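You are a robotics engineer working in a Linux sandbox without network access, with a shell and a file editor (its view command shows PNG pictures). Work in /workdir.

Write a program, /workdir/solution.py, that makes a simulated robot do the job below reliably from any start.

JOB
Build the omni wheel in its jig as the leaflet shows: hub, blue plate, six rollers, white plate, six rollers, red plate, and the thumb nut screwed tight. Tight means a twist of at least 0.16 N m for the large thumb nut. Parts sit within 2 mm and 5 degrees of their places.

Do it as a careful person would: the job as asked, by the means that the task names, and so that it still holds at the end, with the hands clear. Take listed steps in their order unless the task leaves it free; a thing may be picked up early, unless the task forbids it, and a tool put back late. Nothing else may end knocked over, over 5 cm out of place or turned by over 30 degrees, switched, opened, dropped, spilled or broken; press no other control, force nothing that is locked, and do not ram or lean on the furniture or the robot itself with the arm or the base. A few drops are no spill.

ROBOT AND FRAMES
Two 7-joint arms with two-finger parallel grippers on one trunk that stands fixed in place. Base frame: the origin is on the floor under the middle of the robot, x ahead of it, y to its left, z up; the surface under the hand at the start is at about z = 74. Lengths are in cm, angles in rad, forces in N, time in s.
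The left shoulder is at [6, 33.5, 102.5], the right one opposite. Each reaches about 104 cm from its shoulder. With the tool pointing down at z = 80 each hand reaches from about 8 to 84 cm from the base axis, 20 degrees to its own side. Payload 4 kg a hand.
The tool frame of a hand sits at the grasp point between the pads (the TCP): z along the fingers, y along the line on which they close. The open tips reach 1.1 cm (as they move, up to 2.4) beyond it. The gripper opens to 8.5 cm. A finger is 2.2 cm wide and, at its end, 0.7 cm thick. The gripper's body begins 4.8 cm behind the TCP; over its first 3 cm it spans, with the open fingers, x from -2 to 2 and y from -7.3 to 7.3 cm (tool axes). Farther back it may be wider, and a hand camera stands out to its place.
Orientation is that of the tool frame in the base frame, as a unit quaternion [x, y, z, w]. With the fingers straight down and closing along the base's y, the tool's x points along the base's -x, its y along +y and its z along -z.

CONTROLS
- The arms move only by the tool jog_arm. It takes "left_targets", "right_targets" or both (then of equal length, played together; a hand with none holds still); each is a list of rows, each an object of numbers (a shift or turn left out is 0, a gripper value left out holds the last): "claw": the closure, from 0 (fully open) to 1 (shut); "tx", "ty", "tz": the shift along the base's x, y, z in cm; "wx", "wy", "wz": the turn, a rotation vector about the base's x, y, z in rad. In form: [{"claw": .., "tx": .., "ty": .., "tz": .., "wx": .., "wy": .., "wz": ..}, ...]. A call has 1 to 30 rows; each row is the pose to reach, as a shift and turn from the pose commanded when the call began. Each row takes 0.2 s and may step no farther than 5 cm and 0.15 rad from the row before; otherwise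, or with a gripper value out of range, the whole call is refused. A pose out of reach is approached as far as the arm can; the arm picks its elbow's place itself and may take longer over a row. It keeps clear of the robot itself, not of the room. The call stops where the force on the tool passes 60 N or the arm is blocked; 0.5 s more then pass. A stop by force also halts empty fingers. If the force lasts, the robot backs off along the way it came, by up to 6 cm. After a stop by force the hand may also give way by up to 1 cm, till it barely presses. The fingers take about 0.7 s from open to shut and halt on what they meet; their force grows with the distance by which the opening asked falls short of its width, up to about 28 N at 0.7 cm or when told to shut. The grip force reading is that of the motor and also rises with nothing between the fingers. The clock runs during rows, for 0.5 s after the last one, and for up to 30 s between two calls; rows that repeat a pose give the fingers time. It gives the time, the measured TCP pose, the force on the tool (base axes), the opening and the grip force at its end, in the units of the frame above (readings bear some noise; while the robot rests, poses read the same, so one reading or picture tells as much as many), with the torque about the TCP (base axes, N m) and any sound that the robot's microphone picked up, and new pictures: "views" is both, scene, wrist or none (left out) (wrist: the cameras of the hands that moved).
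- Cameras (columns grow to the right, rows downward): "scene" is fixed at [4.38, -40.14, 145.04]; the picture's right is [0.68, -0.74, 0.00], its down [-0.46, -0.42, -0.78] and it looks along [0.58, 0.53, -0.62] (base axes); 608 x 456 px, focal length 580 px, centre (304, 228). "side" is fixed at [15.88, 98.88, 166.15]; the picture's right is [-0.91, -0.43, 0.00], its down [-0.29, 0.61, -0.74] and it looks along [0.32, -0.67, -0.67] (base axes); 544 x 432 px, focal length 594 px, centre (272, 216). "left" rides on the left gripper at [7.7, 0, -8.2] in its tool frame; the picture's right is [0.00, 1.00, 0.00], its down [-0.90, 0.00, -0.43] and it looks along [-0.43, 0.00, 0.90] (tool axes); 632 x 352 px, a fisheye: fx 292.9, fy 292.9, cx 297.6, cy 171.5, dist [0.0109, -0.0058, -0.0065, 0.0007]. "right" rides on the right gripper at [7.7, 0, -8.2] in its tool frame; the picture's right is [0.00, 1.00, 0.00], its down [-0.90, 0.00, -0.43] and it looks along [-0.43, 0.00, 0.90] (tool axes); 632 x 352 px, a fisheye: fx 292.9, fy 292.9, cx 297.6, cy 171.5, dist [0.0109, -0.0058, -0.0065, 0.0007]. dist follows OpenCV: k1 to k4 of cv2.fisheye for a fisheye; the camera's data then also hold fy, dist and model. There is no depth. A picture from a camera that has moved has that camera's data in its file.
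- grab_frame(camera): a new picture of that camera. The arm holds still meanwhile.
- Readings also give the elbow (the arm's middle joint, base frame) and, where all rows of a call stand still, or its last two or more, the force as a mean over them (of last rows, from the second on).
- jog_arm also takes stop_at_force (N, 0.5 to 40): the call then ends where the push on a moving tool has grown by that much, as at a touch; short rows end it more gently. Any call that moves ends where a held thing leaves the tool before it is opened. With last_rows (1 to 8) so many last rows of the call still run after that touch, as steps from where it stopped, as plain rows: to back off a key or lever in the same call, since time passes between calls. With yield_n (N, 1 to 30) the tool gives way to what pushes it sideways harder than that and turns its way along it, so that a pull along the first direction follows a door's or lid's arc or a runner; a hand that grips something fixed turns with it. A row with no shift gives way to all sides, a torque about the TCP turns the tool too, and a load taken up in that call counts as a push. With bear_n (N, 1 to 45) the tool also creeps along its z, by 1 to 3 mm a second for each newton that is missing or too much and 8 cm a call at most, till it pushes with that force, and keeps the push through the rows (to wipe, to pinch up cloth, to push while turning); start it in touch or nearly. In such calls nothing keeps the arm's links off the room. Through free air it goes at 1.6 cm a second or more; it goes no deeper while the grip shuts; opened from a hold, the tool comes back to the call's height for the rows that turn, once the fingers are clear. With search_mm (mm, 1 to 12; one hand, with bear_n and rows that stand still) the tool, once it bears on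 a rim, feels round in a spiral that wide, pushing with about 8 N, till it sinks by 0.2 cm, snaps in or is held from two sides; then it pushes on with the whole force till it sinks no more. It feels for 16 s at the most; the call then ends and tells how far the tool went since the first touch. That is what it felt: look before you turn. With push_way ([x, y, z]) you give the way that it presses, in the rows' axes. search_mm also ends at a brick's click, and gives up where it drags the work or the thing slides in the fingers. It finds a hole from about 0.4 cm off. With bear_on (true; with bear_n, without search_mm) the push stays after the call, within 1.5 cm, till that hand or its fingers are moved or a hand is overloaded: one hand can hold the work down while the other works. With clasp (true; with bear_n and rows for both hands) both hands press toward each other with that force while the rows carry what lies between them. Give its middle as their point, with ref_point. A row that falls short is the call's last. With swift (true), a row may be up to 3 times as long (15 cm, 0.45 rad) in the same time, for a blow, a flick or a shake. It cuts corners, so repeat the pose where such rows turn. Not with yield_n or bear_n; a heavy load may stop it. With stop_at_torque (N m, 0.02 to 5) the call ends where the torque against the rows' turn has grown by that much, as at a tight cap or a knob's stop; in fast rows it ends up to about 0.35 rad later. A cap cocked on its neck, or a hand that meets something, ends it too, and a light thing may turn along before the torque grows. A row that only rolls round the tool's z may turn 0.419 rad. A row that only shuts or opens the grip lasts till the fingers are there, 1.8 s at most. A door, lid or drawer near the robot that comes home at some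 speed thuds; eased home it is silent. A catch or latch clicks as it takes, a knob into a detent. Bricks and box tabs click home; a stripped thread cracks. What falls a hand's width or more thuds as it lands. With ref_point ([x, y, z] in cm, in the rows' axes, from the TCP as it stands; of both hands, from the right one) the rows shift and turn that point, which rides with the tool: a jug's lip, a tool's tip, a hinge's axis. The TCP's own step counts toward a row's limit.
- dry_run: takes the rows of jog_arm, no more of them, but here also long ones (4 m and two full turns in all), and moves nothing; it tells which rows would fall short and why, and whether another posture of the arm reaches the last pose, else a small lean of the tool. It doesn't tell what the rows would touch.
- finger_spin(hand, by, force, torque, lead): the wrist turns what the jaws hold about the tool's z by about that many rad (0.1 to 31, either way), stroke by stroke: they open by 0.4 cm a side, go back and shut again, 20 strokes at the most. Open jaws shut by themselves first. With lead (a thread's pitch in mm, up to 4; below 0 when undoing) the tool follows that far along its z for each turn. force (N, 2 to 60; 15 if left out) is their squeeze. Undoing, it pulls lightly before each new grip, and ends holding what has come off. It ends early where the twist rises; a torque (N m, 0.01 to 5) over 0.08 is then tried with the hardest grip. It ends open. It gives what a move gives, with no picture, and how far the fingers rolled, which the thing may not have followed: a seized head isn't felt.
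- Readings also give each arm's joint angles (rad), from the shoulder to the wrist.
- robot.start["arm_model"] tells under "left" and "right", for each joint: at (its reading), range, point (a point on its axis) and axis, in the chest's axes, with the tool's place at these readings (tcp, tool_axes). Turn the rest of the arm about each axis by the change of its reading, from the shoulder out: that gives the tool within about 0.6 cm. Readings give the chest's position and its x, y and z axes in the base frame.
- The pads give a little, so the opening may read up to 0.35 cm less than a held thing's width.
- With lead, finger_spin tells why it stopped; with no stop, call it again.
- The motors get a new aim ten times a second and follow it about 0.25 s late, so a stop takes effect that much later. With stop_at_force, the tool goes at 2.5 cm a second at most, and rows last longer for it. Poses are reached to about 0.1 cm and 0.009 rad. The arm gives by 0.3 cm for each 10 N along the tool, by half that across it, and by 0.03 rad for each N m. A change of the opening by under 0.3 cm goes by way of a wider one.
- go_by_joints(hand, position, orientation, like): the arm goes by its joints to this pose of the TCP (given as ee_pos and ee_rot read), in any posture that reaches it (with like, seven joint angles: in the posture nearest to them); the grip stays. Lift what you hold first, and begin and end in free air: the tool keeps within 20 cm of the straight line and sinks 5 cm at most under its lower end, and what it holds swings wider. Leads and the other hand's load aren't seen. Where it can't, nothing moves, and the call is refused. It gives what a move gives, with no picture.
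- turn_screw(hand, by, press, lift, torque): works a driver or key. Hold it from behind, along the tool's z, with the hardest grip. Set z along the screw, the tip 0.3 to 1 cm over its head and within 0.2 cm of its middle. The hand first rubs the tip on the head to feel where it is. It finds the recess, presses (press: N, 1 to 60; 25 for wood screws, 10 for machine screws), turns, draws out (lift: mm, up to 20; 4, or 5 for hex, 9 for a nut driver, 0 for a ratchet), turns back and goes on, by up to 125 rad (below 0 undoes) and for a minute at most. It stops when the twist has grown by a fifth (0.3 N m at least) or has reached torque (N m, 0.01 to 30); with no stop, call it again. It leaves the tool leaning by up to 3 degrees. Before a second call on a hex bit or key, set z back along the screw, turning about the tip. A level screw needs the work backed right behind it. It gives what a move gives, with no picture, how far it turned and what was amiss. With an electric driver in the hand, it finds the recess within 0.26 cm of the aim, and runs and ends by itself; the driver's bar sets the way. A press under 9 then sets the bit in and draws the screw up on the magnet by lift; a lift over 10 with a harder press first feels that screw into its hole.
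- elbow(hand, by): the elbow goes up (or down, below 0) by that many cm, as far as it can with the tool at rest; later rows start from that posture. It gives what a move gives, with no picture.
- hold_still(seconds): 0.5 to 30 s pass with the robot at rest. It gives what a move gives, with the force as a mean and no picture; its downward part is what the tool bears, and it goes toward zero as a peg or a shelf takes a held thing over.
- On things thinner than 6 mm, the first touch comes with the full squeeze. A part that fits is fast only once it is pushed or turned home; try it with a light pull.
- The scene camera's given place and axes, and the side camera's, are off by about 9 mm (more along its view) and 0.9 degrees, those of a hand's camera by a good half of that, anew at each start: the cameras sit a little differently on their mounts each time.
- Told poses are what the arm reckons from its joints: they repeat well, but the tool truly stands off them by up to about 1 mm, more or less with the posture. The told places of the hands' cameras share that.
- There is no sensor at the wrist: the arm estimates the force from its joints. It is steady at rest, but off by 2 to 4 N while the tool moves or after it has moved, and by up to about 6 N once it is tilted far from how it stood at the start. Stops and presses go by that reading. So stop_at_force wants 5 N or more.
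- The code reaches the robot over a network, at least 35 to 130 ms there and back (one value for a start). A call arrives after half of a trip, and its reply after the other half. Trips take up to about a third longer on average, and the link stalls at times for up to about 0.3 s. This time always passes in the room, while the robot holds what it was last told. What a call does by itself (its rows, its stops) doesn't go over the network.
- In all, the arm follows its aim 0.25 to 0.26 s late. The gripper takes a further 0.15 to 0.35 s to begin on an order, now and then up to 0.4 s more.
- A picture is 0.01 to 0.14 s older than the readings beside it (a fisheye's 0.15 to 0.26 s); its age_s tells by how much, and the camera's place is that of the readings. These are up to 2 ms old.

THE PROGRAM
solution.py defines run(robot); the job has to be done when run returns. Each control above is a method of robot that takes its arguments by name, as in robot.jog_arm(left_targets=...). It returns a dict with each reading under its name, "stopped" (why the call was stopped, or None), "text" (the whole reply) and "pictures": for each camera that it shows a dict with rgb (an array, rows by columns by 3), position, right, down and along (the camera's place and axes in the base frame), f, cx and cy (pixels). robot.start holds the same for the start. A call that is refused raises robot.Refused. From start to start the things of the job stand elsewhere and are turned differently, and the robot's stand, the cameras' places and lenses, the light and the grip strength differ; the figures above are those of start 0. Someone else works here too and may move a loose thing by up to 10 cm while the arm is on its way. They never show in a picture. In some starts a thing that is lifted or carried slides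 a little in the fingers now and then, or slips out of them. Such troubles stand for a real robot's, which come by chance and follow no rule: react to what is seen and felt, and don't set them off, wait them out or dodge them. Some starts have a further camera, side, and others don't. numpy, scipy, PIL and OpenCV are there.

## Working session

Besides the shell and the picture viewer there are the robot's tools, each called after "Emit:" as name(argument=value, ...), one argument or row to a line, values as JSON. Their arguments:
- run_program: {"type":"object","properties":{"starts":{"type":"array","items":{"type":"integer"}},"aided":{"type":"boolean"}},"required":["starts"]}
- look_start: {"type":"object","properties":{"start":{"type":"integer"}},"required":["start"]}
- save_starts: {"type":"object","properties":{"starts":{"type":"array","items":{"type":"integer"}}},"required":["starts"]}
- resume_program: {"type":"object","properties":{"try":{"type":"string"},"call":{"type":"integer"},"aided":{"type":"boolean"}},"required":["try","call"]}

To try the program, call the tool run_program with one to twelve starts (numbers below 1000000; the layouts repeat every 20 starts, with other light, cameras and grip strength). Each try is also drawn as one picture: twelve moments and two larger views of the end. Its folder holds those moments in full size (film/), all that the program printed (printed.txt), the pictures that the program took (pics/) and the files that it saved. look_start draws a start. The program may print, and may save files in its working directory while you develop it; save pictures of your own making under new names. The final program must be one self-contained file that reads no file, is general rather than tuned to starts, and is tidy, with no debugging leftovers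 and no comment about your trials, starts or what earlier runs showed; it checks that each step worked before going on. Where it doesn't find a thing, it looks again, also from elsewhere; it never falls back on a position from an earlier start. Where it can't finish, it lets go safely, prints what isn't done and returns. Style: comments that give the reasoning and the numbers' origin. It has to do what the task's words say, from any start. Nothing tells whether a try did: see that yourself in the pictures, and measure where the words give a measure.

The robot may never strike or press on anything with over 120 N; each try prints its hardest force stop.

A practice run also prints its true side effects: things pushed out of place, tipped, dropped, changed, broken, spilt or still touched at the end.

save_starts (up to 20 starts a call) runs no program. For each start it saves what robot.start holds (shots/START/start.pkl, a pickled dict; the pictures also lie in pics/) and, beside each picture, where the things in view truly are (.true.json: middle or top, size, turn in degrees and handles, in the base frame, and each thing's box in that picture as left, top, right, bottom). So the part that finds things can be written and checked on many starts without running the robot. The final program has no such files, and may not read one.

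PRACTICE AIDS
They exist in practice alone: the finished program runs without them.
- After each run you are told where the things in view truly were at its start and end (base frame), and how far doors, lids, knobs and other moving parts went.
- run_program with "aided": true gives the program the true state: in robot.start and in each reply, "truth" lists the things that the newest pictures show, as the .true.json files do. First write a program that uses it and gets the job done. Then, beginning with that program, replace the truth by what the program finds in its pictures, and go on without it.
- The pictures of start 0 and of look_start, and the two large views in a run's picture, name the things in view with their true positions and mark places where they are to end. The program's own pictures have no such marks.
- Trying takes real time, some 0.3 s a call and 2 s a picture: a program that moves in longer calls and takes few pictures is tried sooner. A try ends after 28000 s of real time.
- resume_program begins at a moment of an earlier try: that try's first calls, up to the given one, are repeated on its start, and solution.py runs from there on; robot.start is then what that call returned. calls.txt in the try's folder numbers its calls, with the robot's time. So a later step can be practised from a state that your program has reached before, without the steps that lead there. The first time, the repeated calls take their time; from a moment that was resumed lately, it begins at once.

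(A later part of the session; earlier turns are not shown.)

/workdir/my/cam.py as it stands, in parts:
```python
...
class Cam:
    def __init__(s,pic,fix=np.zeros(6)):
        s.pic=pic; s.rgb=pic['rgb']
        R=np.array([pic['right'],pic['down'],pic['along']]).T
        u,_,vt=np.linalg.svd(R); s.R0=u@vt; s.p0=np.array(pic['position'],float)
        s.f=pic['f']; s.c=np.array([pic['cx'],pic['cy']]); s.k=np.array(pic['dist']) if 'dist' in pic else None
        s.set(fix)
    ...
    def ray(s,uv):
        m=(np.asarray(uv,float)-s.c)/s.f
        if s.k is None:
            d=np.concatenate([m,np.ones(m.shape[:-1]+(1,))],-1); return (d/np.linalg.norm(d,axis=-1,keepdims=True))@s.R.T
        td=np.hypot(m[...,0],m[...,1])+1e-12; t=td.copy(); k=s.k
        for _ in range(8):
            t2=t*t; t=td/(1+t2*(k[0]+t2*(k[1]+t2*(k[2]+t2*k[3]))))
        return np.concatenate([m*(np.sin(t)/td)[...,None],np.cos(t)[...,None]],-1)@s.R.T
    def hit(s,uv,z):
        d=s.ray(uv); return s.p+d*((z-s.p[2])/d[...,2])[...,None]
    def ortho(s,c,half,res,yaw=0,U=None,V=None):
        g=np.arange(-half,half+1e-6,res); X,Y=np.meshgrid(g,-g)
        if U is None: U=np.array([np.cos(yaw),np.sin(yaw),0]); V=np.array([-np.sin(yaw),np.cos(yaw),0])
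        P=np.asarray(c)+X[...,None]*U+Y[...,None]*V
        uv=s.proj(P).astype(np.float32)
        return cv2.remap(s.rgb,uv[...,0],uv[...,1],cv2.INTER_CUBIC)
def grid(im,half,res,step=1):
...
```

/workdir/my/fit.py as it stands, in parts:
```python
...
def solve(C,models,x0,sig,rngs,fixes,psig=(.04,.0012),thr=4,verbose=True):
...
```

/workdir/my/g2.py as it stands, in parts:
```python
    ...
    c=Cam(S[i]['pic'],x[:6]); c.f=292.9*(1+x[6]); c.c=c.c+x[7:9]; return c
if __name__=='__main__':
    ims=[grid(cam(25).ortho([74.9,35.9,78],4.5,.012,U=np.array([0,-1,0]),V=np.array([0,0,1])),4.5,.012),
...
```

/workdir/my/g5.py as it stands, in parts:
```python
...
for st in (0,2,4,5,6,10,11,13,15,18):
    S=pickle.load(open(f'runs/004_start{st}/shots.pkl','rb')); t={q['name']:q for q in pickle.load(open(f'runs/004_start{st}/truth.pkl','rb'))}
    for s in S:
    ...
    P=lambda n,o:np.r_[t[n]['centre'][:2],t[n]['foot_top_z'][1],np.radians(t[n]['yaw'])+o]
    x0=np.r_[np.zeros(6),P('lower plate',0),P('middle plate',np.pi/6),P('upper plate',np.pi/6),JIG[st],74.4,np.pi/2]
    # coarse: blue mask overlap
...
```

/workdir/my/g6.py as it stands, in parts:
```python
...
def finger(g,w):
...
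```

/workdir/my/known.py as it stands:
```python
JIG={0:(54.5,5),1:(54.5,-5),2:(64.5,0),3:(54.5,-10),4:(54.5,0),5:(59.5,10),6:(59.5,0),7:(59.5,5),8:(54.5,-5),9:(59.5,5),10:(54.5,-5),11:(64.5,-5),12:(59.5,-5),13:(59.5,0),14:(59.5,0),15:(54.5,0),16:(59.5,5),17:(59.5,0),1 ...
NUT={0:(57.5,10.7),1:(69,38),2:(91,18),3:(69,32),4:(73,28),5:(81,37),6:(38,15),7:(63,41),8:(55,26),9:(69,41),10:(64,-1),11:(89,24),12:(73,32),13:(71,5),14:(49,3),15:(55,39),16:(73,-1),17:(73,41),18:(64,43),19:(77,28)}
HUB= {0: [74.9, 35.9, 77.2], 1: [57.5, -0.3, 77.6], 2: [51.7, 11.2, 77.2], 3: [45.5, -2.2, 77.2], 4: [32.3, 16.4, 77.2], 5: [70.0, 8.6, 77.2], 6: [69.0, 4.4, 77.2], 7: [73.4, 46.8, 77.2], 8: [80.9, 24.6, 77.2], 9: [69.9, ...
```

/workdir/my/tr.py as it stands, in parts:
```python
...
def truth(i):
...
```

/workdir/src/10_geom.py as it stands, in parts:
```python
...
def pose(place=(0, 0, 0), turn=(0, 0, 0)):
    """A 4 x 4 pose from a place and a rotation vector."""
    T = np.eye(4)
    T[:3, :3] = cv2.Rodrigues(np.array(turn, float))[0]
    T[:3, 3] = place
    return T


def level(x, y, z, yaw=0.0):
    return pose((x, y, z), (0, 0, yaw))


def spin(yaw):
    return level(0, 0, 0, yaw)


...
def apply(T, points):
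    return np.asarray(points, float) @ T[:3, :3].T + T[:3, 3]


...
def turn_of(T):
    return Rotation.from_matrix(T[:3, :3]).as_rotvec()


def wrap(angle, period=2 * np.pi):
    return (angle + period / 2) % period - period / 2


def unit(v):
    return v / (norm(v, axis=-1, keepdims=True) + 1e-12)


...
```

View /workdir/my/a.png

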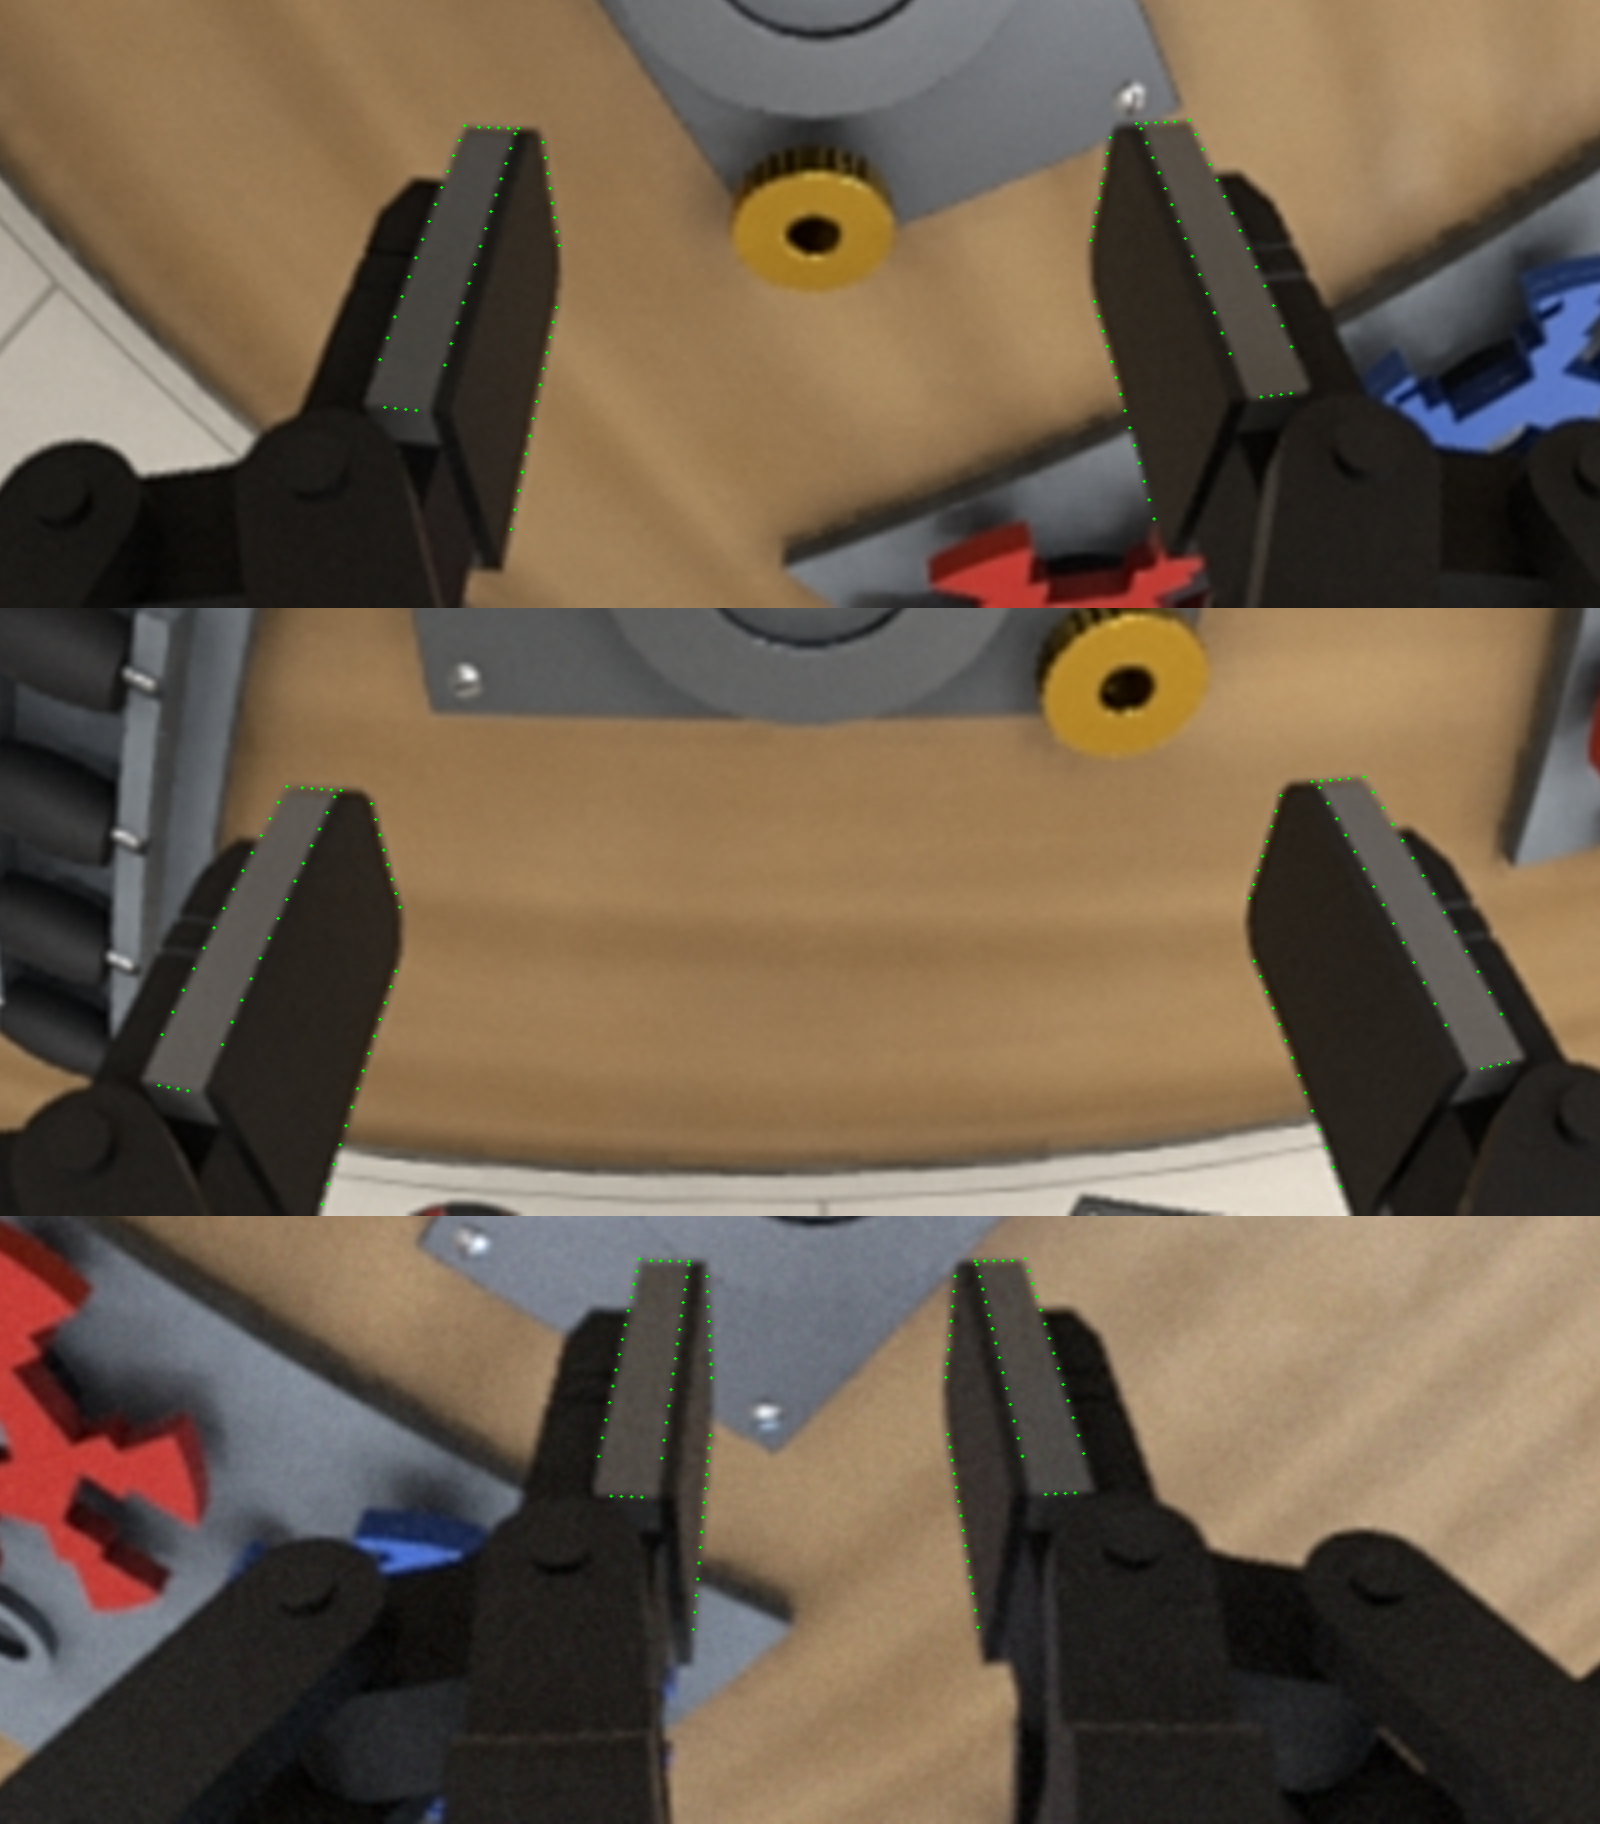

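```bash
cd /workdir; cat > src/00_head.py <<'E'
"""Build the omni wheel in its jig."""
import cv2
import numpy as np
from numpy.linalg import inv, norm
from scipy.spatial.transform import Rotation

TABLE = 74.0

E
cat > src/20_shapes.py <<'E'
# ----------------------------------------------------------------- shapes
# A shape gives its edges as seen from an eye (rows of point and tangent) and
# tells which points lie in it. All sizes were measured in calibrated close-up
# pictures of the parts.

def line(a, b, count, trim=0.12):
    """Samples along an edge, short of its corners, where the blur bends it."""
    a, b = np.array(a, float), np.array(b, float)
    along = unit(b - a)
    points = np.linspace(a + trim * along, b - trim * along, count)
    return np.c_[points, np.tile(along, (count, 1))]


def arc(radius, z, count, first=0.0, span=2 * np.pi):
    a = first + span * (np.arange(count) + 0.5) / count
    return np.c_[radius * np.cos(a), radius * np.sin(a), 0 * a + z, -np.sin(a), np.cos(a), 0 * a]


def moved(T, edges):
    return np.c_[apply(T, edges[:, :3]), edges[:, 3:] @ T[:3, :3].T]


def sixfold(edges, first=0.0):
    return np.vstack([moved(spin(first + k * SIXTH), edges) for k in range(6)])


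def outline(corners, z, spacing):
    return np.vstack([line((*a, z), (*b, z), max(2, int(norm(np.subtract(a, b)) / spacing)))
                      for a, b in zip(corners, corners[1:])])


def rectangle(a, b, z, spacing=0.5):
    return outline([(a, -b), (a, b), (-a, b), (-a, -b), (a, -b)], z, spacing)


def hexagon(flat, z, first=0.0):
    side = flat * np.tan(SIXTH / 2)
    return sixfold(line((flat, -side, z), (flat, side, z), 6), first)


def faces_eye(edges, eye):
    """For a level outline run anticlockwise: does the wall under it face the eye?"""
    return np.sum((eye - edges[:, :3]) * np.cross(edges[:, 3:], UP), axis=1) > 0


def near_side(edges, eye):
    return edges[faces_eye(edges, eye)]


def far_side(edges, eye):
    return edges[~faces_eye(edges, eye)]


def crisp(edges, eye, depth):
    """Leave out edges whose wall shows as a sliver of 0.4 to 4 px (at 293 px to
    the radian): its upper and lower edge blur into one that lies between them."""
    sight = eye - edges[:, :3]
    across = unit(np.cross(sight, edges[:, 3:]))
    wall = 293 * depth * abs(across[:, 2]) / norm(sight, axis=1)
    return edges[~faces_eye(edges, eye) | (wall < 0.4) | (wall > 4)]


def sector(P, first=0.0):
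    """Coordinates of points along and across the nearest of six directions."""
    a = wrap(np.arctan2(P[..., 1], P[..., 0]) - first, SIXTH)
    r = np.hypot(P[..., 0], P[..., 1])
    return r * np.cos(a), r * abs(np.sin(a))


def between(values, low, high, margin):
    return (values > low - margin) & (values < high + margin)


def in_disc(P, radius, low, high, margin):
    return (np.hypot(P[..., 0], P[..., 1]) < radius + margin) & between(P[..., 2], low, high, margin)


def in_box(P, a, b, low, high, margin):
    return (abs(P[..., 0]) < a + margin) & (abs(P[..., 1]) < b + margin) & between(P[..., 2], low, high, margin)


class Fingers:
    """Both fingers at one opening, in the tool's frame."""
    HALF, THICK, LONG = 1.096, 0.66, 3.75
    size = 12.0

    def __init__(self, width):
        self.face = width / 2 + 0.012
        self.tip = self.reach(width)

    @staticmethod
    def reach(width):
        """How far the tips stand beyond the TCP: they swing on links of 5.715 cm."""
        return 2.38 - 5.715 + np.sqrt(5.715 ** 2 - (width / 2 - 0.572) ** 2)

    def silhouette(self, grow=0.0):
        """The part of the pads' outline that stands dark against the room."""
        x, z, edges = self.HALF + grow, self.tip + grow, []
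        for y in (self.face, -self.face):
            out = np.sign(y)
            edges += [line((-x, y, z), (x, y, z), 8, 0.4),
                      line((-x, y, z), (-x, y, z - self.LONG), 14, 0.5),
                      line((x - 0.073, y, z - 0.229), (x - 0.073, y + out * self.THICK, z - 0.229), 5)]
        return np.vstack(edges)

    def edges(self, eye):
        x, z, edges = self.HALF, self.tip, [self.silhouette()]
        for side in (1, -1):
            inner, outer = side * (self.face + 0.146), side * (self.face + self.THICK)
            edges += [line((x, y, z), (x, y, z - self.LONG), 14, 0.4) for y in (inner, outer)]
            edges.append(line((x, inner, z - self.LONG), (x, outer, z - self.LONG), 4))
        return np.vstack(edges)

    def holds(self, P, margin):
        x, out, back = abs(P[..., 0]), abs(P[..., 1]) - self.face, self.tip - P[..., 2]
        pad = (x < self.HALF + margin) & between(out, 0, self.THICK, margin) & between(back, 0.2, self.LONG, margin)
        rib = (x < 0.8 + margin) & between(out, 0.5, 1.5, margin) & between(back, 0.7, 5, margin)
        links = (x < 2 + margin) & between(out, 0.1, 4, margin) & between(back, 4.2, 11, margin)
        return pad | rib | links


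class Plate:
    """A plate: the origin is the middle of its top, x points at a roller's pocket.

    Each pocket narrows inward to a notch for a finger. hole is the angle from a
    pocket to a flat of the hexagonal hole. The white plate has a second star
    under the first, turned by half a pocket."""
    RIM, NOTCH, NOTCH_HALF, STEP, POCKET_HALF, HOLE = 6.05, 2.755, 1.15, 3.975, 1.68, 0.965
    AXLE, SLOT_HALF, SLOT_END = 5.16, 0.24, 2.28
    size = 7.0

    def __init__(self, thick, star, hole, slots):
        self.thick, self.star, self.hole = thick, star, hole
        w, inner, outer = self.POCKET_HALF, self.AXLE - self.SLOT_HALF, self.AXLE + self.SLOT_HALF
        side = [(self.NOTCH, self.NOTCH_HALF), (self.STEP, self.NOTCH_HALF), (self.STEP, w)]
        if slots:
            side += [(inner, w), (inner, self.SLOT_END), (outer, self.SLOT_END), (outer, w)]
        else:
            side.append((np.sqrt(self.RIM ** 2 - w ** 2), w))
        pocket = outline([(x, -y) for x, y in side[::-1]] + side, 0, 0.22)
        gap = np.arcsin(w / self.RIM) + 0.03
        self.top = np.vstack([sixfold(np.vstack([pocket, arc(self.RIM, 0, 10, gap, SIXTH - 2 * gap)])),
                              hexagon(self.HOLE, 0, hole) * (1, 1, 1, -1, -1, -1)])

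    def edges(self, eye):
        return crisp(self.top, eye, 0.9)

    def holds(self, P, margin):
        along, across = sector(P, np.where(P[..., 2] < -self.star, SIXTH / 2, 0) if self.star < self.thick else 0)
        cut = (((along > self.NOTCH + margin) & (across < self.NOTCH_HALF - margin))
               | ((along > self.STEP + margin) & (across < self.POCKET_HALF - margin))
               | (sector(P, self.hole)[0] < self.HOLE - margin))
        return in_disc(P, self.RIM, -self.thick, 0, margin) & ~cut


class Hub:
    """The hub: the origin is the middle of its foot, x is normal to a flat."""
    FLAT, FLANGE, STUB, SEAT, SHOULDER, STUD, TOP = 0.91, 1.8, 1.0, 1.4, 5.6, 0.45, 6.4
    size = 7.0

    def edges(self, eye):
        corner = (self.FLAT, self.FLAT * np.tan(SIXTH / 2))
        return np.vstack([arc(self.FLANGE, self.SEAT, 56), hexagon(self.FLAT, self.SHOULDER),
                          arc(self.STUD, self.TOP, 14),
                          sixfold(line((*corner, self.SEAT), (*corner, self.SHOULDER), 12, 0.25))])

    def holds(self, P, margin):
        shaft = (sector(P)[0] < self.FLAT + margin) & between(P[..., 2], 0, self.SHOULDER, margin)
        return shaft | in_disc(P, self.FLANGE, self.STUB, self.SEAT, margin) | in_disc(P, self.STUD, 0, self.TOP, margin)


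class Nut:
    """The thumb nut, a knurled disc on a collar: the origin is the middle of its top."""
    RIM, BORE, DISC, COLLAR, HIGH = 1.565, 0.5, 0.85, 0.9, 1.25
    size = 2.5

    def edges(self, eye):
        return np.vstack([arc(self.RIM, 0, 48), arc(self.BORE, 0, 20)])

    def holds(self, P, margin):
        return in_disc(P, self.RIM, -self.DISC, 0, margin) | in_disc(P, self.COLLAR, -self.HIGH, 0, margin)


class Roller:
    """A roller, a barrel on a pin: the origin is its middle, x its axis."""
    BELLY, END, HALF, PIN, PIN_END = 1.1, 0.85, 1.5, 0.17, 2.2
    size = 2.6

    def radius(self, x):
        return self.BELLY - (self.BELLY - self.END) * (x / self.HALF) ** 2

    @staticmethod
    def contour(x, r, slope, eye):
        """Where the lines of sight graze a body turned about x."""
        graze = (r + slope * (eye[0] - x)) / np.hypot(eye[1], eye[2])
        edges = []
        for side in (1, -1):
            a = np.arctan2(eye[2], eye[1]) + side * np.arccos(np.clip(graze, -1, 1))
            along = unit(np.c_[0 * x + 1, slope * np.cos(a), slope * np.sin(a)])
            edges.append(np.c_[x, r * np.cos(a), r * np.sin(a), along])
        return edges

    def edges(self, eye):
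        x = np.linspace(-1, 1, 14) * (self.HALF - 0.12)
        edges = self.contour(x, self.radius(x), -2 * (self.BELLY - self.END) * x / self.HALF ** 2, eye)
        for end in (1, -1):
            x = end * np.linspace(self.HALF + 0.15, self.PIN_END - 0.12, 4)
            edges += self.contour(x, self.PIN, 0 * x, eye)
            rim = arc(self.END, end * self.HALF, 28)[:, [2, 0, 1, 5, 3, 4]]
            # Of an end's rim only the half against the background has contrast.
            toward = unit(rim[:, 1:3]) @ unit(eye[1:])
            edges.append(rim[toward < -0.2] if end * eye[0] > self.HALF else rim[toward > 0.3])
        return np.vstack(edges)

    def holds(self, P, margin):
        x, r = abs(P[..., 0]), np.hypot(P[..., 1], P[..., 2])
        return (((x < self.HALF + margin) & (r < self.radius(x) + margin))
                | ((x < self.PIN_END + margin) & (r < self.PIN + margin)))


class Jig:
    """The jig: the origin is the floor of its socket, level with the base plate's
    top; x runs along the plate and is normal to a flat of the socket."""
    LONG, WIDE, BASE, BOSS, HIGH, RECESS, SOCKET = 7.5, 4.5, 0.4, 3.59, 1.4, 1.97, 0.965
    size = 9.0

    def edges(self, eye):
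        return np.vstack([crisp(rectangle(self.LONG, self.WIDE, 0, 0.4), eye, self.BASE),
                          near_side(arc(self.BOSS, self.HIGH, 60), eye),
                          far_side(arc(self.RECESS, self.HIGH, 40), eye), hexagon(self.SOCKET, Hub.STUB)])

    def holds(self, P, margin):
        hollow = in_disc(P, self.RECESS, Hub.STUB, 9, -margin) | (sector(P)[0] < self.SOCKET - margin)
        return (in_box(P, self.LONG, self.WIDE, -self.BASE, 0, margin)
                | (in_disc(P, self.BOSS, 0, self.HIGH, margin) & ~hollow))


class Board:
    """A flat rectangle, such as the tray: the origin is the middle of its top."""

    def __init__(self, a, b, thick):
        self.a, self.b, self.thick = a, b, thick
        self.size = np.hypot(a, b) + 1

    def edges(self, eye):
        return rectangle(self.a, self.b, 0)

    def holds(self, P, margin):
        return in_box(P, self.a, self.b, -self.thick, 0, margin)


HUB, NUT, ROLLER, JIG = Hub(), Nut(), Roller(), Jig()
BLUE = Plate(thick=1.0, star=1.0, hole=0.0, slots=True)
WHITE = Plate(thick=2.4, star=1.5, hole=SIXTH / 2, slots=True)
RED = Plate(thick=0.9, star=0.9, hole=SIXTH / 2, slots=False)


E
cat > src/30_vision.py <<'E'
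# --------------------------------------------------------------- pictures

# The hand camera's told pose in the tool's frame.
TOLD_MOUNT = pose((7.68, 0, -8.24), (0, 0, np.pi / 2)) @ pose(turn=(-0.4446, 0, 0))


def sample(image, pixels, how=cv2.INTER_LINEAR):
    pixels = pixels.astype(np.float32)
    return cv2.remap(image, pixels[..., 0], pixels[..., 1], how)


class View:
    """A picture of a hand's camera, with the tool's pose at that moment."""

    def __init__(self, picture, mount, width):
        told = pose(picture["position"])
        axes = np.array([picture["right"], picture["down"], picture["along"]]).T
        told[:3, :3] = Rotation.from_matrix(axes).as_matrix()
        self.tool = told @ inv(TOLD_MOUNT)
        self.mount = mount
        self.fingers = Fingers(width)
        self.rgb = cv2.GaussianBlur(np.asarray(picture["rgb"], np.float32), (0, 0), 0.6)
        self.focal, self.dist = picture["f"], picture["dist"]
        # The told centre counts from the picture's corner, OpenCV from a pixel's middle.
        self.centre = np.array([picture["cx"], picture["cy"]]) - 0.5

    @property
    def camera(self):
        return self.tool @ self.mount

    def pixels(self, points):
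        """Fisheye projection of points given in the camera's frame."""
        r = np.hypot(points[..., 0], points[..., 1]) + 1e-9
        angle = np.arctan2(r, points[..., 2])
        bent = angle * np.polyval([*self.dist[::-1], 1], np.minimum(angle, 1.3) ** 2)
        return self.focal * points[..., :2] * (bent / r)[..., None] + self.centre

    def project(self, points):
        return self.pixels(apply(inv(self.camera), points))

    def shows(self, pixels, border=4):
        """Are the pixels in the picture and in the lens's circle of 1.08 rad?"""
        rows, columns = self.rgb.shape[:2]
        return (between(pixels[..., 0], 0, columns - 1, -border) & between(pixels[..., 1], 0, rows - 1, -border)
                & (norm(pixels - self.centre, axis=-1) < 1.08 * self.focal - border))

    def find_edges(self, edges, reach):
        """For model edges (camera frame), the strongest near step of colour
        across each: whether there is one, its pixel and the edge's normal."""
        pixels = self.pixels(edges[:, :3])
        along = unit(self.pixels(edges[:, :3] + 0.01 * edges[:, 3:]) - pixels)
        normal = np.c_[along[:, 1], -along[:, 0]]
        offsets = np.arange(-reach - 1, reach + 1.01, 0.5)
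        scan = pixels[:, None] + offsets[:, None] * normal[:, None]
        before, middle, after = (sample(self.rgb, scan + k * along[:, None], cv2.INTER_CUBIC) for k in (-1, 0, 1))
        profile = (before + middle + after) / 3
        step = norm(profile[:, 2:] - profile[:, :-2], axis=2)
        askew = norm(after - before, axis=2)[:, 2:-2] / 2
        low, peak, high = step[:, :-2], step[:, 1:-1], step[:, 2:]
        # The grain makes steps of up to 3 levels; an edge over 30 degrees askew is another one.
        strength = np.where((peak > low) & (peak >= high) & (peak > 3.5) & (askew < 0.6 * peak), peak, 0)
        best = np.argmax(strength * np.exp(-0.5 * (offsets[2:-2] / reach) ** 2), axis=1)
        at = np.arange(len(best)), best
        offset = offsets[2:-2][best] + 0.25 * (low[at] - high[at]) / np.minimum(low[at] - 2 * peak[at] + high[at], -1e-6)
        return strength[at] > 0, pixels + offset[:, None] * normal, normal


SIGHT_STEPS = np.r_[np.arange(0.08, 2, 0.12), np.arange(2, 9, 0.3)]


def hidden(points, eye, shape, margin):
    """Which points does the shape hide from the eye? All in the shape's frame."""
    sight = unit(eye - points)
    nearest = -np.sum(points * sight, axis=1)
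    close = norm(points + np.maximum(nearest, 0)[:, None] * sight, axis=1) < shape.size
    result = np.zeros(len(points), bool)
    if margin < 0:
        steps = SIGHT_STEPS[None]
    else:
        steps = np.maximum(nearest[close, None] + np.arange(-shape.size, shape.size, 0.3), 0.25)
    result[close] = shape.holds(points[close, None] + steps[..., None] * sight[close, None], margin).any(axis=1)
    return result


class Sighting:
    """One shape in one view. where(x) is its pose in the camera's frame for the
    unknowns x of a fit; others are (shape, pose in the room) that may hide it."""

    def __init__(self, view, shape, where, others=()):
        self.view, self.shape, self.where = view, shape, where
        self.others = [] if shape is view.fingers else [(view.fingers, view.tool), *others]

    def choose_edges(self, x):
        T = self.where(x)
        eye = inv(T)[:3, 3]
        edges = self.shape.edges(eye)
        edges = edges[self.view.shows(self.view.pixels(apply(T, edges[:, :3])))]
        if self.others:
            edges = edges[~hidden(edges[:, :3], eye, self.shape, -0.03)]
        for shape, place in self.others:
            to_other = inv(place) @ self.view.camera
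            edges = edges[~hidden(apply(to_other @ T, edges[:, :3]), to_other[:3, 3], shape, 0.08)]
        self.edges = edges

    def match(self, x, reach):
        self.points, self.pixels, self.normals = np.zeros((0, 3)), np.zeros((0, 2)), np.zeros((0, 2))
        if len(self.edges):
            found, pixels, normals = self.view.find_edges(moved(self.where(x), self.edges), reach)
            self.points, self.pixels, self.normals = self.edges[found, :3], pixels[found], normals[found]

    def misfit(self, x):
        return np.sum((self.view.pixels(apply(self.where(x), self.points)) - self.pixels) * self.normals, axis=1)


def fit(sightings, spread, reaches):
    """Find the unknowns, expected within spread of zero, that lay the model edges
    on those of the pictures. The search narrows through reaches (px). Also gives
    the share of edge samples that are met within 0.8 px."""
    spread = np.asarray(spread, float)
    x = np.zeros(len(spread))

    def misfit(x):
        return np.concatenate([s.misfit(x) for s in sightings])

    for round_, reach in enumerate(reaches):
        for s in sightings:
            if round_ in (0, len(reaches) - 2):
                s.choose_edges(x)
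            s.match(x, reach)
        now = misfit(x)
        slopes = np.array([(misfit(x + 1e-4 * e) - now) / 1e-4 for e in np.eye(len(x))]).T
        change = 0 * x
        for _ in range(4):
            # Cauchy weights; an edge is good to about 0.7 px, as neighbours err alike.
            weight = 2 / (1 + ((now + slopes @ change) / (reach / 3)) ** 2)
            change = -np.linalg.solve(slopes.T * weight @ slopes + np.diag(spread ** -2),
                                      slopes.T @ (weight * now) + x / spread ** 2)
        x = x + change
    # Under 20 samples in sight prove nothing.
    return x, np.sum(abs(misfit(x)) < 0.8) / max(20, sum(len(s.edges) for s in sightings))


def calibrate(views):
    """The camera's true pose on the tool, from the fingers in its pictures."""
    # First the shift, within three times its stated error, that puts dark inside the pads' outline.
    shifts = np.mgrid[-1.6:1.61:0.1, -1.6:1.61:0.1, -2.4:2.41:0.3].reshape(3, -1).T
    score = 0
    for view in views:
        light = np.log(np.clip(cv2.GaussianBlur(view.rgb.max(axis=2), (0, 0), 1.5), 30, 120))
        for grow in (0.15, -0.15):
            points = apply(inv(TOLD_MOUNT), view.fingers.silhouette(grow)[::2, :3])
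            score = score + np.sign(grow) * sample(light, view.pixels(points - shifts[:, None])).mean(axis=1)
    rough = TOLD_MOUNT @ pose(shifts[np.argmax(score)])
    sightings = [Sighting(view, view.fingers, lambda x: inv(rough @ pose(x[:3], x[3:]))) for view in views]
    x, share = fit(sightings, [0.5] * 3 + [0.006] * 3, (5, 4, 3, 2, 1.5, 1.5))
    return rough @ pose(x[:3], x[3:]), share


E
cat > my/lib.py <<'E'
import glob,pickle
for f in sorted(glob.glob('/workdir/src/*.py')): exec(compile(open(f).read(),f,'exec'))
np.set_printoptions(suppress=True,precision=3,linewidth=170)
def load(run):
    S=pickle.load(open(f'/workdir/runs/{run}/shots.pkl','rb')); V=[]
    for s in S:
        v=View(s['pic'],TOLD_MOUNT,s['read'][s['cam']+'_grip_width']); v.tag=s['tag']; v.hand=s['cam']; v.raw=s['pic']['rgb']; V.append(v)
    return V
def calib(V):
    for h in ('left','right'):
        m,sh=calibrate([v for v in V if v.hand==h and v.tag=='jig'])
        for v in V:
            if v.hand==h: v.mount=m
    return V
def crop(v,uv,size=500,pad=12,pts=None):
    m=(uv.min(0)+uv.max(0))/2; h=(uv.max(0)-uv.min(0)).max()/2+pad; s=size/2/h
    A=np.array([[s,0,size/2-s*m[0]],[0,s,size/2-s*m[1]]]); im=cv2.warpAffine(np.clip(getattr(v,'raw',v.rgb),0,255).astype(np.uint8),A,(size,size),flags=cv2.INTER_CUBIC)
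    for u in (uv if pts is None else pts)@A[:,:2].T+A[:,2]: cv2.circle(im,tuple(np.round(u*16).astype(int)),16,(0,255,0),-1,cv2.LINE_AA,4)
    return im
def sheet(ims,cols,out='/workdir/my/a.png'):
    ims=list(ims)
    while len(ims)%cols: ims.append(ims[0]*0)
    cv2.imwrite(out,np.vstack([np.hstack(ims[r*cols:r*cols+cols]) for r in range(len(ims)//cols)])[...,::-1])
STS=(0,2,4,5,6,10,11,13,15,18)
E
cat > my/t1.py <<'E'
from lib import *
import time
cal=pickle.load(open('my/cal.pkl','rb'))
for st in STS:
    V=load(f'004_start{st}'); ref=TOLD_MOUNT@pose(cal[st][:3],cal[st][3:6]); o=[]
    for tag in ('jig','blue','survey'):
        t=time.time(); m,sh=calibrate([v for v in V if v.hand=='left' and v.tag==tag]); D=m@inv(ref)
        o.append(f"{(apply(D,[0,0,3])-[0,0,3]).round(3)*10} {(turn_of(D)*1000).round(1)} {sh:.2f}")
    print(st,*o,round(calibrate([v for v in V if v.hand=='right' and v.tag=='jig'])[1],2),round(time.time()-t,1))
E
python3 my/t1.py
```

```text
0 [-0.29 -0.16 -0.  ] [ 0.7 -0.4 -2. ] 0.96 [-0.07 -0.16 -0.35] [ 1.1 -1.5 -0.7] 0.93 [-0.25 -0.17 -0.14] [ 0.4 -1.2 -2.4] 0.94 0.95 0.3
2 [-0.23 -0.34  0.03] [-1.5 -0.1 -3.1] 0.95 [-0.52 -0.34  0.33] [-1.8 -0.9 -2.8] 0.91 [-4.56  2.22 11.36] [-3.3 -2.9 14.6] 0.33 0.92 0.2
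4 [-0.14 -0.32  0.06] [-0.1  4.6 -2.7] 0.96 [-0.11 -0.31 -0.01] [-0.3  4.2 -2.4] 0.90 [-0.25 -0.34  0.03] [-0.1  2.7 -2.7] 0.95 0.97 0.2
5 [-0.43 -0.39  0.12] [ 0.9 -0.8  1.5] 0.96 [-0.48 -0.4   0.04] [ 1.2 -2.6  1.2] 0.92 [-0.37 -0.41  0.02] [ 1.4 -0.8  1.2] 0.97 0.97 0.2
6 [-0.14 -0.23  0.24] [-0.3 -0.8 -1.2] 0.95 [-0.09 -0.23  0.25] [ 0.2  0.2 -1. ] 0.91 [-0.15 -0.22  0.29] [-0.5  0.2 -1.3] 0.95 0.93 0.2
10 [-3.68 -0.51 37.44] [ 4.1 -8.8  3.6] 0.27 [-3.7  -0.51 37.43] [ 4.2 -8.6  2.7] 0.27 [-4.48 -0.56 37.59] [  6.2 -12.5   6.6] 0.28 0.97 0.2
11 [ 0.01 -0.42 -0.24] [-0.8  0.5  2.6] 0.97 [-0.01 -0.41 -0.16] [-1.1  1.3  1.6] 0.94 [-0.07 -0.42 -0.21] [-1.6 -0.6  2.2] 0.95 0.96 0.2
13 [-0.56 -0.32 -0.09] [-0.   1.3 -1.7] 0.96 [-0.34 -0.29 -0.34] [-0.   1.9 -1.1] 0.90 [-6.61  3.66 14.75] [-0.8 -0.3 -8.3] 0.29 0.94 0.2
15 [-3.13 -0.58 37.46] [ 1.9  4.6 -1.5] 0.32 [-2.96 -0.56 37.37] [ 0.9  6.  -3.4] 0.31 [-0.42 -0.54  0.02] [-0.4  0.9 -2.5] 0.96 0.97 0.2
18 [-0.48 -0.29  0.19] [-0.6  0.9 -2.7] 0.95 [-0.58 -0.29  0.17] [ 0.1 -1.  -1.4] 0.95 [-0.67 -0.25  7.64] [-1.4 -2.3 -1.6] 0.62 0.96 0.2
```

```bash
cd /workdir; python3 - <<'E'
p='src/30_vision.py'; s=open(p).read()
s=s.replace("pixels[..., 1], how)","pixels[..., 1], how, borderMode=cv2.BORDER_REPLICATE)")
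a=s.index("def calibrate(views)")
s=s[:a]+'''def calibrate(views):
    """The camera's true pose on the tool, from the fingers at several openings."""
    lights = [np.log(np.clip(cv2.GaussianBlur(view.rgb.max(axis=2), (0, 0), 1.5), 30, 120)) for view in views]
    results = []
    # Try shifts of up to three times the stated error, which is largest along the view.
    for depth in np.arange(-2.4, 2.41, 0.3):
        shifts = np.mgrid[-1.6:1.61:0.1, -1.6:1.61:0.1, 0:1].reshape(3, -1).T + (0, 0, depth)
        contrast = 0
        for view, light in zip(views, lights):
            for grow in (0.15, -0.15):
                points = apply(inv(TOLD_MOUNT), view.fingers.silhouette(grow)[::2, :3])
                contrast += np.sign(grow) * sample(light, view.pixels(points - shifts[:, None])).mean(axis=1)
        rough = TOLD_MOUNT @ pose(shifts[np.argmax(contrast)])
        sightings = [Sighting(view, view.fingers, lambda x: inv(rough @ pose(x[:3], x[3:]))) for view in views]
        x, share = fit(sightings, [0.5] * 3 + [0.006] * 3, (5, 4, 3, 2, 1.5, 1.5))
        results.append((rough @ pose(x[:3], x[3:]), share))
    return max(results, key=lambda result: result[1])


'''
open(p,'w').write(s)
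E
python3 my/t1.py | cut -c1-170
cat > my/t2.py <<'E'
from lib import *
from known import JIG as JP
class Par:
    size=30
    def __init__(s,f): s.f=f
def gfit(views,edges,x0,sig,reaches,ok=None):
    x0=np.r_[x0,np.zeros(3*len(views))]; n0=len(sig); sig=np.r_[sig,[.03]*3*len(views)]; x=x0.copy()
    cam=lambda k,x:inv(views[k].camera@pose(x[n0+3*k:n0+3*k+3]))
    for r in reaches:
        obs=[]
        for k,v in enumerate(views):
            E=edges(x,v.camera[:3,3]); g,q,n=v.find_edges(moved(cam(k,x),E),r); g&=v.shows(q)&~hidden(apply(inv(v.tool),E[:,:3]),v.mount[:3,3],v.fingers,.1)
            if ok: g&=ok(x,v.camera[:3,3],E)
            obs.append((k,v,g,q,n))
        res=lambda x:np.concatenate([((v.pixels(apply(cam(k,x),edges(x,v.camera[:3,3])[g,:3]))-q[g])*n[g]).sum(1) for k,v,g,q,n in obs])
        for _ in range(2):
            r0=res(x); w=2/(1+(r0/(r/3))**2); J=np.array([(res(x+1e-5*e)-r0)/1e-5 for e in np.eye(len(x))]).T
            x=x-np.linalg.solve(J.T*w@J+np.diag(sig**-2.),J.T@(w*r0)+(x-x0)/sig**2)
    print(len(r0),np.median(abs(r0)).round(2),x[:n0]); return x
if __name__=='__main__':
  ims=[]
  for st in (0,4,6):
    V=calib(load(f'004_start{st}')); T=pickle.load(open(f'runs/004_start{st}/truth.pkl','rb')); t={q['name']:q for q in T}
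    rol=np.array([q['centre'] for q in T if q['name']=='roller']); R=[v for v in V if v.tag=='rack']
    def ed(x,eye):
        out=[]
        for i in (-.5,.5):
            for j in (-1,0,1):
                P=level(*x[:4])@pose((4.6*i,6*j,0)); e=apply(inv(P),eye); b,en,h,pin,pe=x[4:9]
                s=np.linspace(-1,1,14)*1.3; E=Roller.contour(s,b-(b-en)*(s/h)**2,-2*(b-en)*s/h**2,e)
                for end in (1,-1):
                    s=end*np.linspace(1.7,2.05,4); E+=Roller.contour(s,pin,0*s,e)
                    a=np.arctan2(e[2],e[1])+(np.pi if end*e[0]>1.5 else 0); E.append(arc(en,end*h,8,a-1,2)[:,[2,0,1,5,3,4]])
                out.append(moved(P,np.vstack(E)))
        return np.vstack(out+[moved(level(*x[:4]),rectangle(x[9],x[10],x[11],20/10.)[:0])]+[moved(level(*x[:4]),line((a*x[9],b*x[10],x[11]),(c*x[9],d*x[10],x[11]),20)) for a,b,c,d in((1,-1,1,1),(1,1,-1,1),(-1,1,-1,-1),(-1,-1,1,-1))]+[moved(level(*x[:4]),line((i*4.6-1.5,j*6+s*y,x[14]),(i*4.6+1.5,j*6+s*y,x[14]),4)) for i in(-1,0,1) for j in(-1,0,1) for s in (1,-1) for y in x[12:14]])
    x=gfit(R,ed,np.r_[rol.mean(0),np.radians(t['roller']['yaw']),1.1,.85,1.5,.17,2.2,9.6,9.4,-1.6,1.7,2.4,.1],[.1,.1,.1,.02]+[.1]*5+[.5,.5,.3,.2,.2,.3],(6,4,3,2,2))
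    ims.append(crop(R[1],R[1].project(ed(x,R[1].camera[:3,3])[:,:3]),600,-30))
    B=[v for v in V if v.tag=='blue' or v.tag=='survey' and v.hand=='left']; ctr=(np.array(t['middle plate']['centre'])+t['upper plate']['centre'])/2
    ed=lambda x,eye:np.vstack([moved(level(*x[:4]),line((a*x[4],b*x[5],0),(c*x[4],d*x[5],0),40)) for a,b,c,d in((1,-1,1,1),(1,1,-1,1),(-1,1,-1,-1),(-1,-1,1,-1))])
    x=gfit(B,ed,np.r_[ctr[:2],74.6,np.radians(t['upper plate']['yaw']),13,12.6],[.5,.5,.2,.02,.5,.5],(10,8,6,4,3,2)); print(apply(inv(level(*x[:4])),[t[k+' plate']['centre'] for k in('lower','middle','upper')]).ravel())
    ims.append(crop(B[3],B[3].project(ed(x,0)[:,:3]),600))
  sheet(ims[:4],2)
E
python3 my/t2.py
```

```text
0 [-0.29 -0.16 -0.01] [ 0.7 -0.3 -2. ] 0.96 [-0.07 -0.16 -0.35] [ 1.1 -1.5 -0.7] 0.93 [-0.24 -0.17 -0.14] [ 0.4 -1.1 -2.4] 0.95 0.96 0.8
2 [-0.23 -0.34  0.03] [-1.5  0.1 -3.1] 0.95 [-0.51 -0.34  0.33] [-1.8 -0.9 -2.8] 0.92 [-0.47 -0.35  0.29] [-2.2 -0.4 -3.4] 0.92 0.92 0.8
4 [-0.14 -0.32  0.05] [-0.1  4.5 -2.7] 0.96 [-0.11 -0.31 -0.01] [-0.3  4.3 -2.4] 0.90 [-0.25 -0.34  0.03] [-0.1  2.7 -2.8] 0.95 0.97 0.8
5 [-0.42 -0.39  0.12] [ 1.  -0.8  1.5] 0.96 [-0.48 -0.4   0.04] [ 1.2 -2.6  1.2] 0.92 [-0.37 -0.41  0.02] [ 1.3 -0.8  1.2] 0.97 0.97 0.8
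6 [-0.14 -0.23  0.24] [-0.4 -0.7 -1.3] 0.95 [-0.08 -0.23  0.24] [ 0.2  0.2 -1. ] 0.92 [-0.15 -0.21  0.29] [-0.4  0.3 -1.2] 0.95 0.93 0.8
10 [-0.35 -0.29  0.2 ] [-0.7  1.4 -0.5] 0.93 [-0.37 -0.28  0.21] [-0.3  0.7  0.5] 0.92 [-0.41 -0.29  0.43] [-1.3  3.5 -1.3] 0.94 0.97 0.8
11 [ 0.02 -0.42 -0.25] [-0.7  0.5  2.6] 0.97 [-0.01 -0.41 -0.16] [-1.1  1.3  1.7] 0.94 [-0.07 -0.43 -0.21] [-1.6 -0.6  2.2] 0.95 0.96 0.8
13 [-0.56 -0.32 -0.09] [ 0.   1.3 -1.6] 0.96 [-0.34 -0.29 -0.34] [-0.   1.9 -1.1] 0.90 [-0.45 -0.33 -0.17] [-0.6  2.2 -3.1] 0.96 0.94 0.8
15 [-0.33 -0.51  0.08] [ 0.5  3.7 -0.5] 0.95 [-0.24 -0.54 -0.02] [ 1.1  3.7 -0. ] 0.93 [-0.42 -0.54  0.02] [-0.4  0.9 -2.5] 0.96 0.97 0.8
18 [-0.48 -0.29  0.19] [-0.6  0.9 -2.7] 0.96 [-0.57 -0.29  0.17] [ 0.1 -0.7 -1.4] 0.95 [-0.64 -0.31  0.18] [-0.6 -2.  -3.2] 0.96 0.96 0.8
824 0.22 [ 60.281 -17.524  76.511   2.733   1.506   0.944   1.41    0.224   2.2     9.497   9.467  -1.533   1.696   2.4     0.013]
672 0.15 [50.126 33.781 75.012 -1.452 12.953 12.451]
[ 6.806 -6.079  1.488 -6.8   -6.161  2.188  6.851  6.908  1.388]
837 0.26 [ 56.143 -21.511  76.373  -2.981   1.433   1.047   1.369   0.221   2.2     9.596   9.53   -1.588   1.706   2.392   0.142]
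659 0.21 [58.781 24.451 74.96  -1.569 12.939 12.453]
[ 6.739 -5.995  1.54  -6.861 -5.967  2.24   6.765  7.005  1.44 ]
893 0.3 [ 51.086 -22.281  76.265   3.116   1.327   1.062   1.317   0.095   2.2     9.599   9.554  -1.557   1.69    2.4     0.193]
719 0.22 [65.182 24.711 74.975 -1.596 12.928 12.426]
[ 6.766 -6.013  1.525 -6.837 -6.058  2.225  6.736  6.991  1.425]
```

View /workdir/my/a.png

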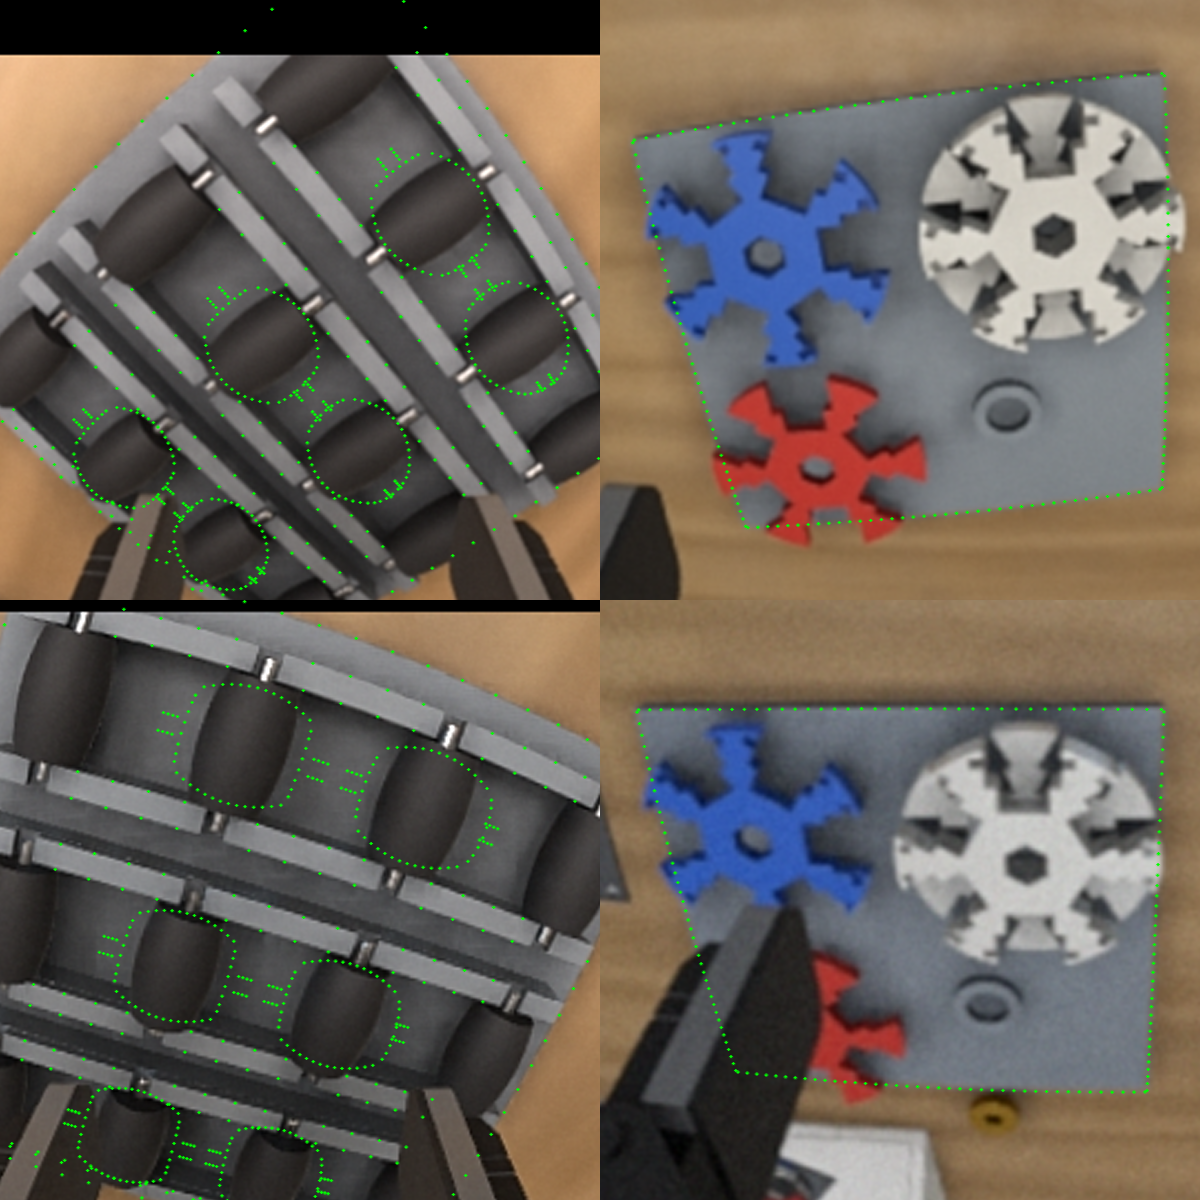

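```bash
cd /workdir; sed -i 's/pose((4.6\*i,6\*j,0))/pose((4.6*i,6*j,0),(0,0,np.pi\/2))/; s/sheet(ims\[:4\],2)/sheet(ims[:4:2],2)/' my/t2.py; python3 my/t2.py | awk 'NR%3==1'
cat > my/t3.py <<'E'
from cam import *
s=pickle.load(open('shots/0/start.pkl','rb')); a=Cam(s['pictures']['scene']); b=Cam(s['pictures']['side'])
def tri(u,v):
    A=0;B=0
    for c,w in ((a,u),(b,v)):
        d=c.ray(w); M=np.eye(3)-np.outer(d,d); A=A+M; B=B+M@c.p
    return np.linalg.solve(A,B).round(1)
print('top left',tri((347,70),(89,132)),'top right',tri((562,134),(194,45)),'foot left',tri((299,212),(166,249)),a.hit((492,308),74).round(1),'back',b.hit((95,230),74).round(1))
print('table',b.hit((2,312),74).round(1),a.hit((250,118),74).round(1),a.hit((0,314),74).round(1),a.hit((113,455),74).round(1),a.hit((0,240),74).round(1))
s=pickle.load(open('shots/13/start.pkl','rb')); a=Cam(s['pictures']['scene']); p=np.array(s['right_ee_pos'])
im=grid(a.ortho(p+[0,0,10],14,.0467,U=np.array([1,0,0]),V=np.array([0,0,1])),14,.0467,2)
o=cv2.imread('my/a.png'); cv2.imwrite('my/a.png',np.hstack([o,im[:600,:600,::-1]])); print(a.p,p)
E
python3 my/t3.py
```

```text
1372 0.18 [ 60.301 -17.533  76.337   2.733   1.077   0.868   1.622   0.097   2.2     9.531   9.487  -1.394   1.696   2.401   0.191]
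1404 0.23 [ 56.127 -21.511  76.321  -2.981   1.075   0.865   1.626   0.085   2.2     9.506   9.477  -1.357   1.706   2.392   0.194]
1373 0.25 [ 51.065 -22.281  76.282   3.116   1.066   0.835   1.627   0.108   2.2     9.52    9.501  -1.407   1.69    2.401   0.169]
top left [89.3 26.1 99.7] top right [ 90.7 -15.5 100.1] foot left [75.3 25.9 73.1] [ 75.6 -17.4  74. ] back [93.4 27.9 74. ]
table [95.3 54.6 74. ] [94.4 61.7 74. ] [19.1 42.  74. ] [17.7  6.3 74. ] [27.9 60.8 74. ]
[ 46.32 -69.65 133.65] [ 45.85 -29.15 106.16]
```

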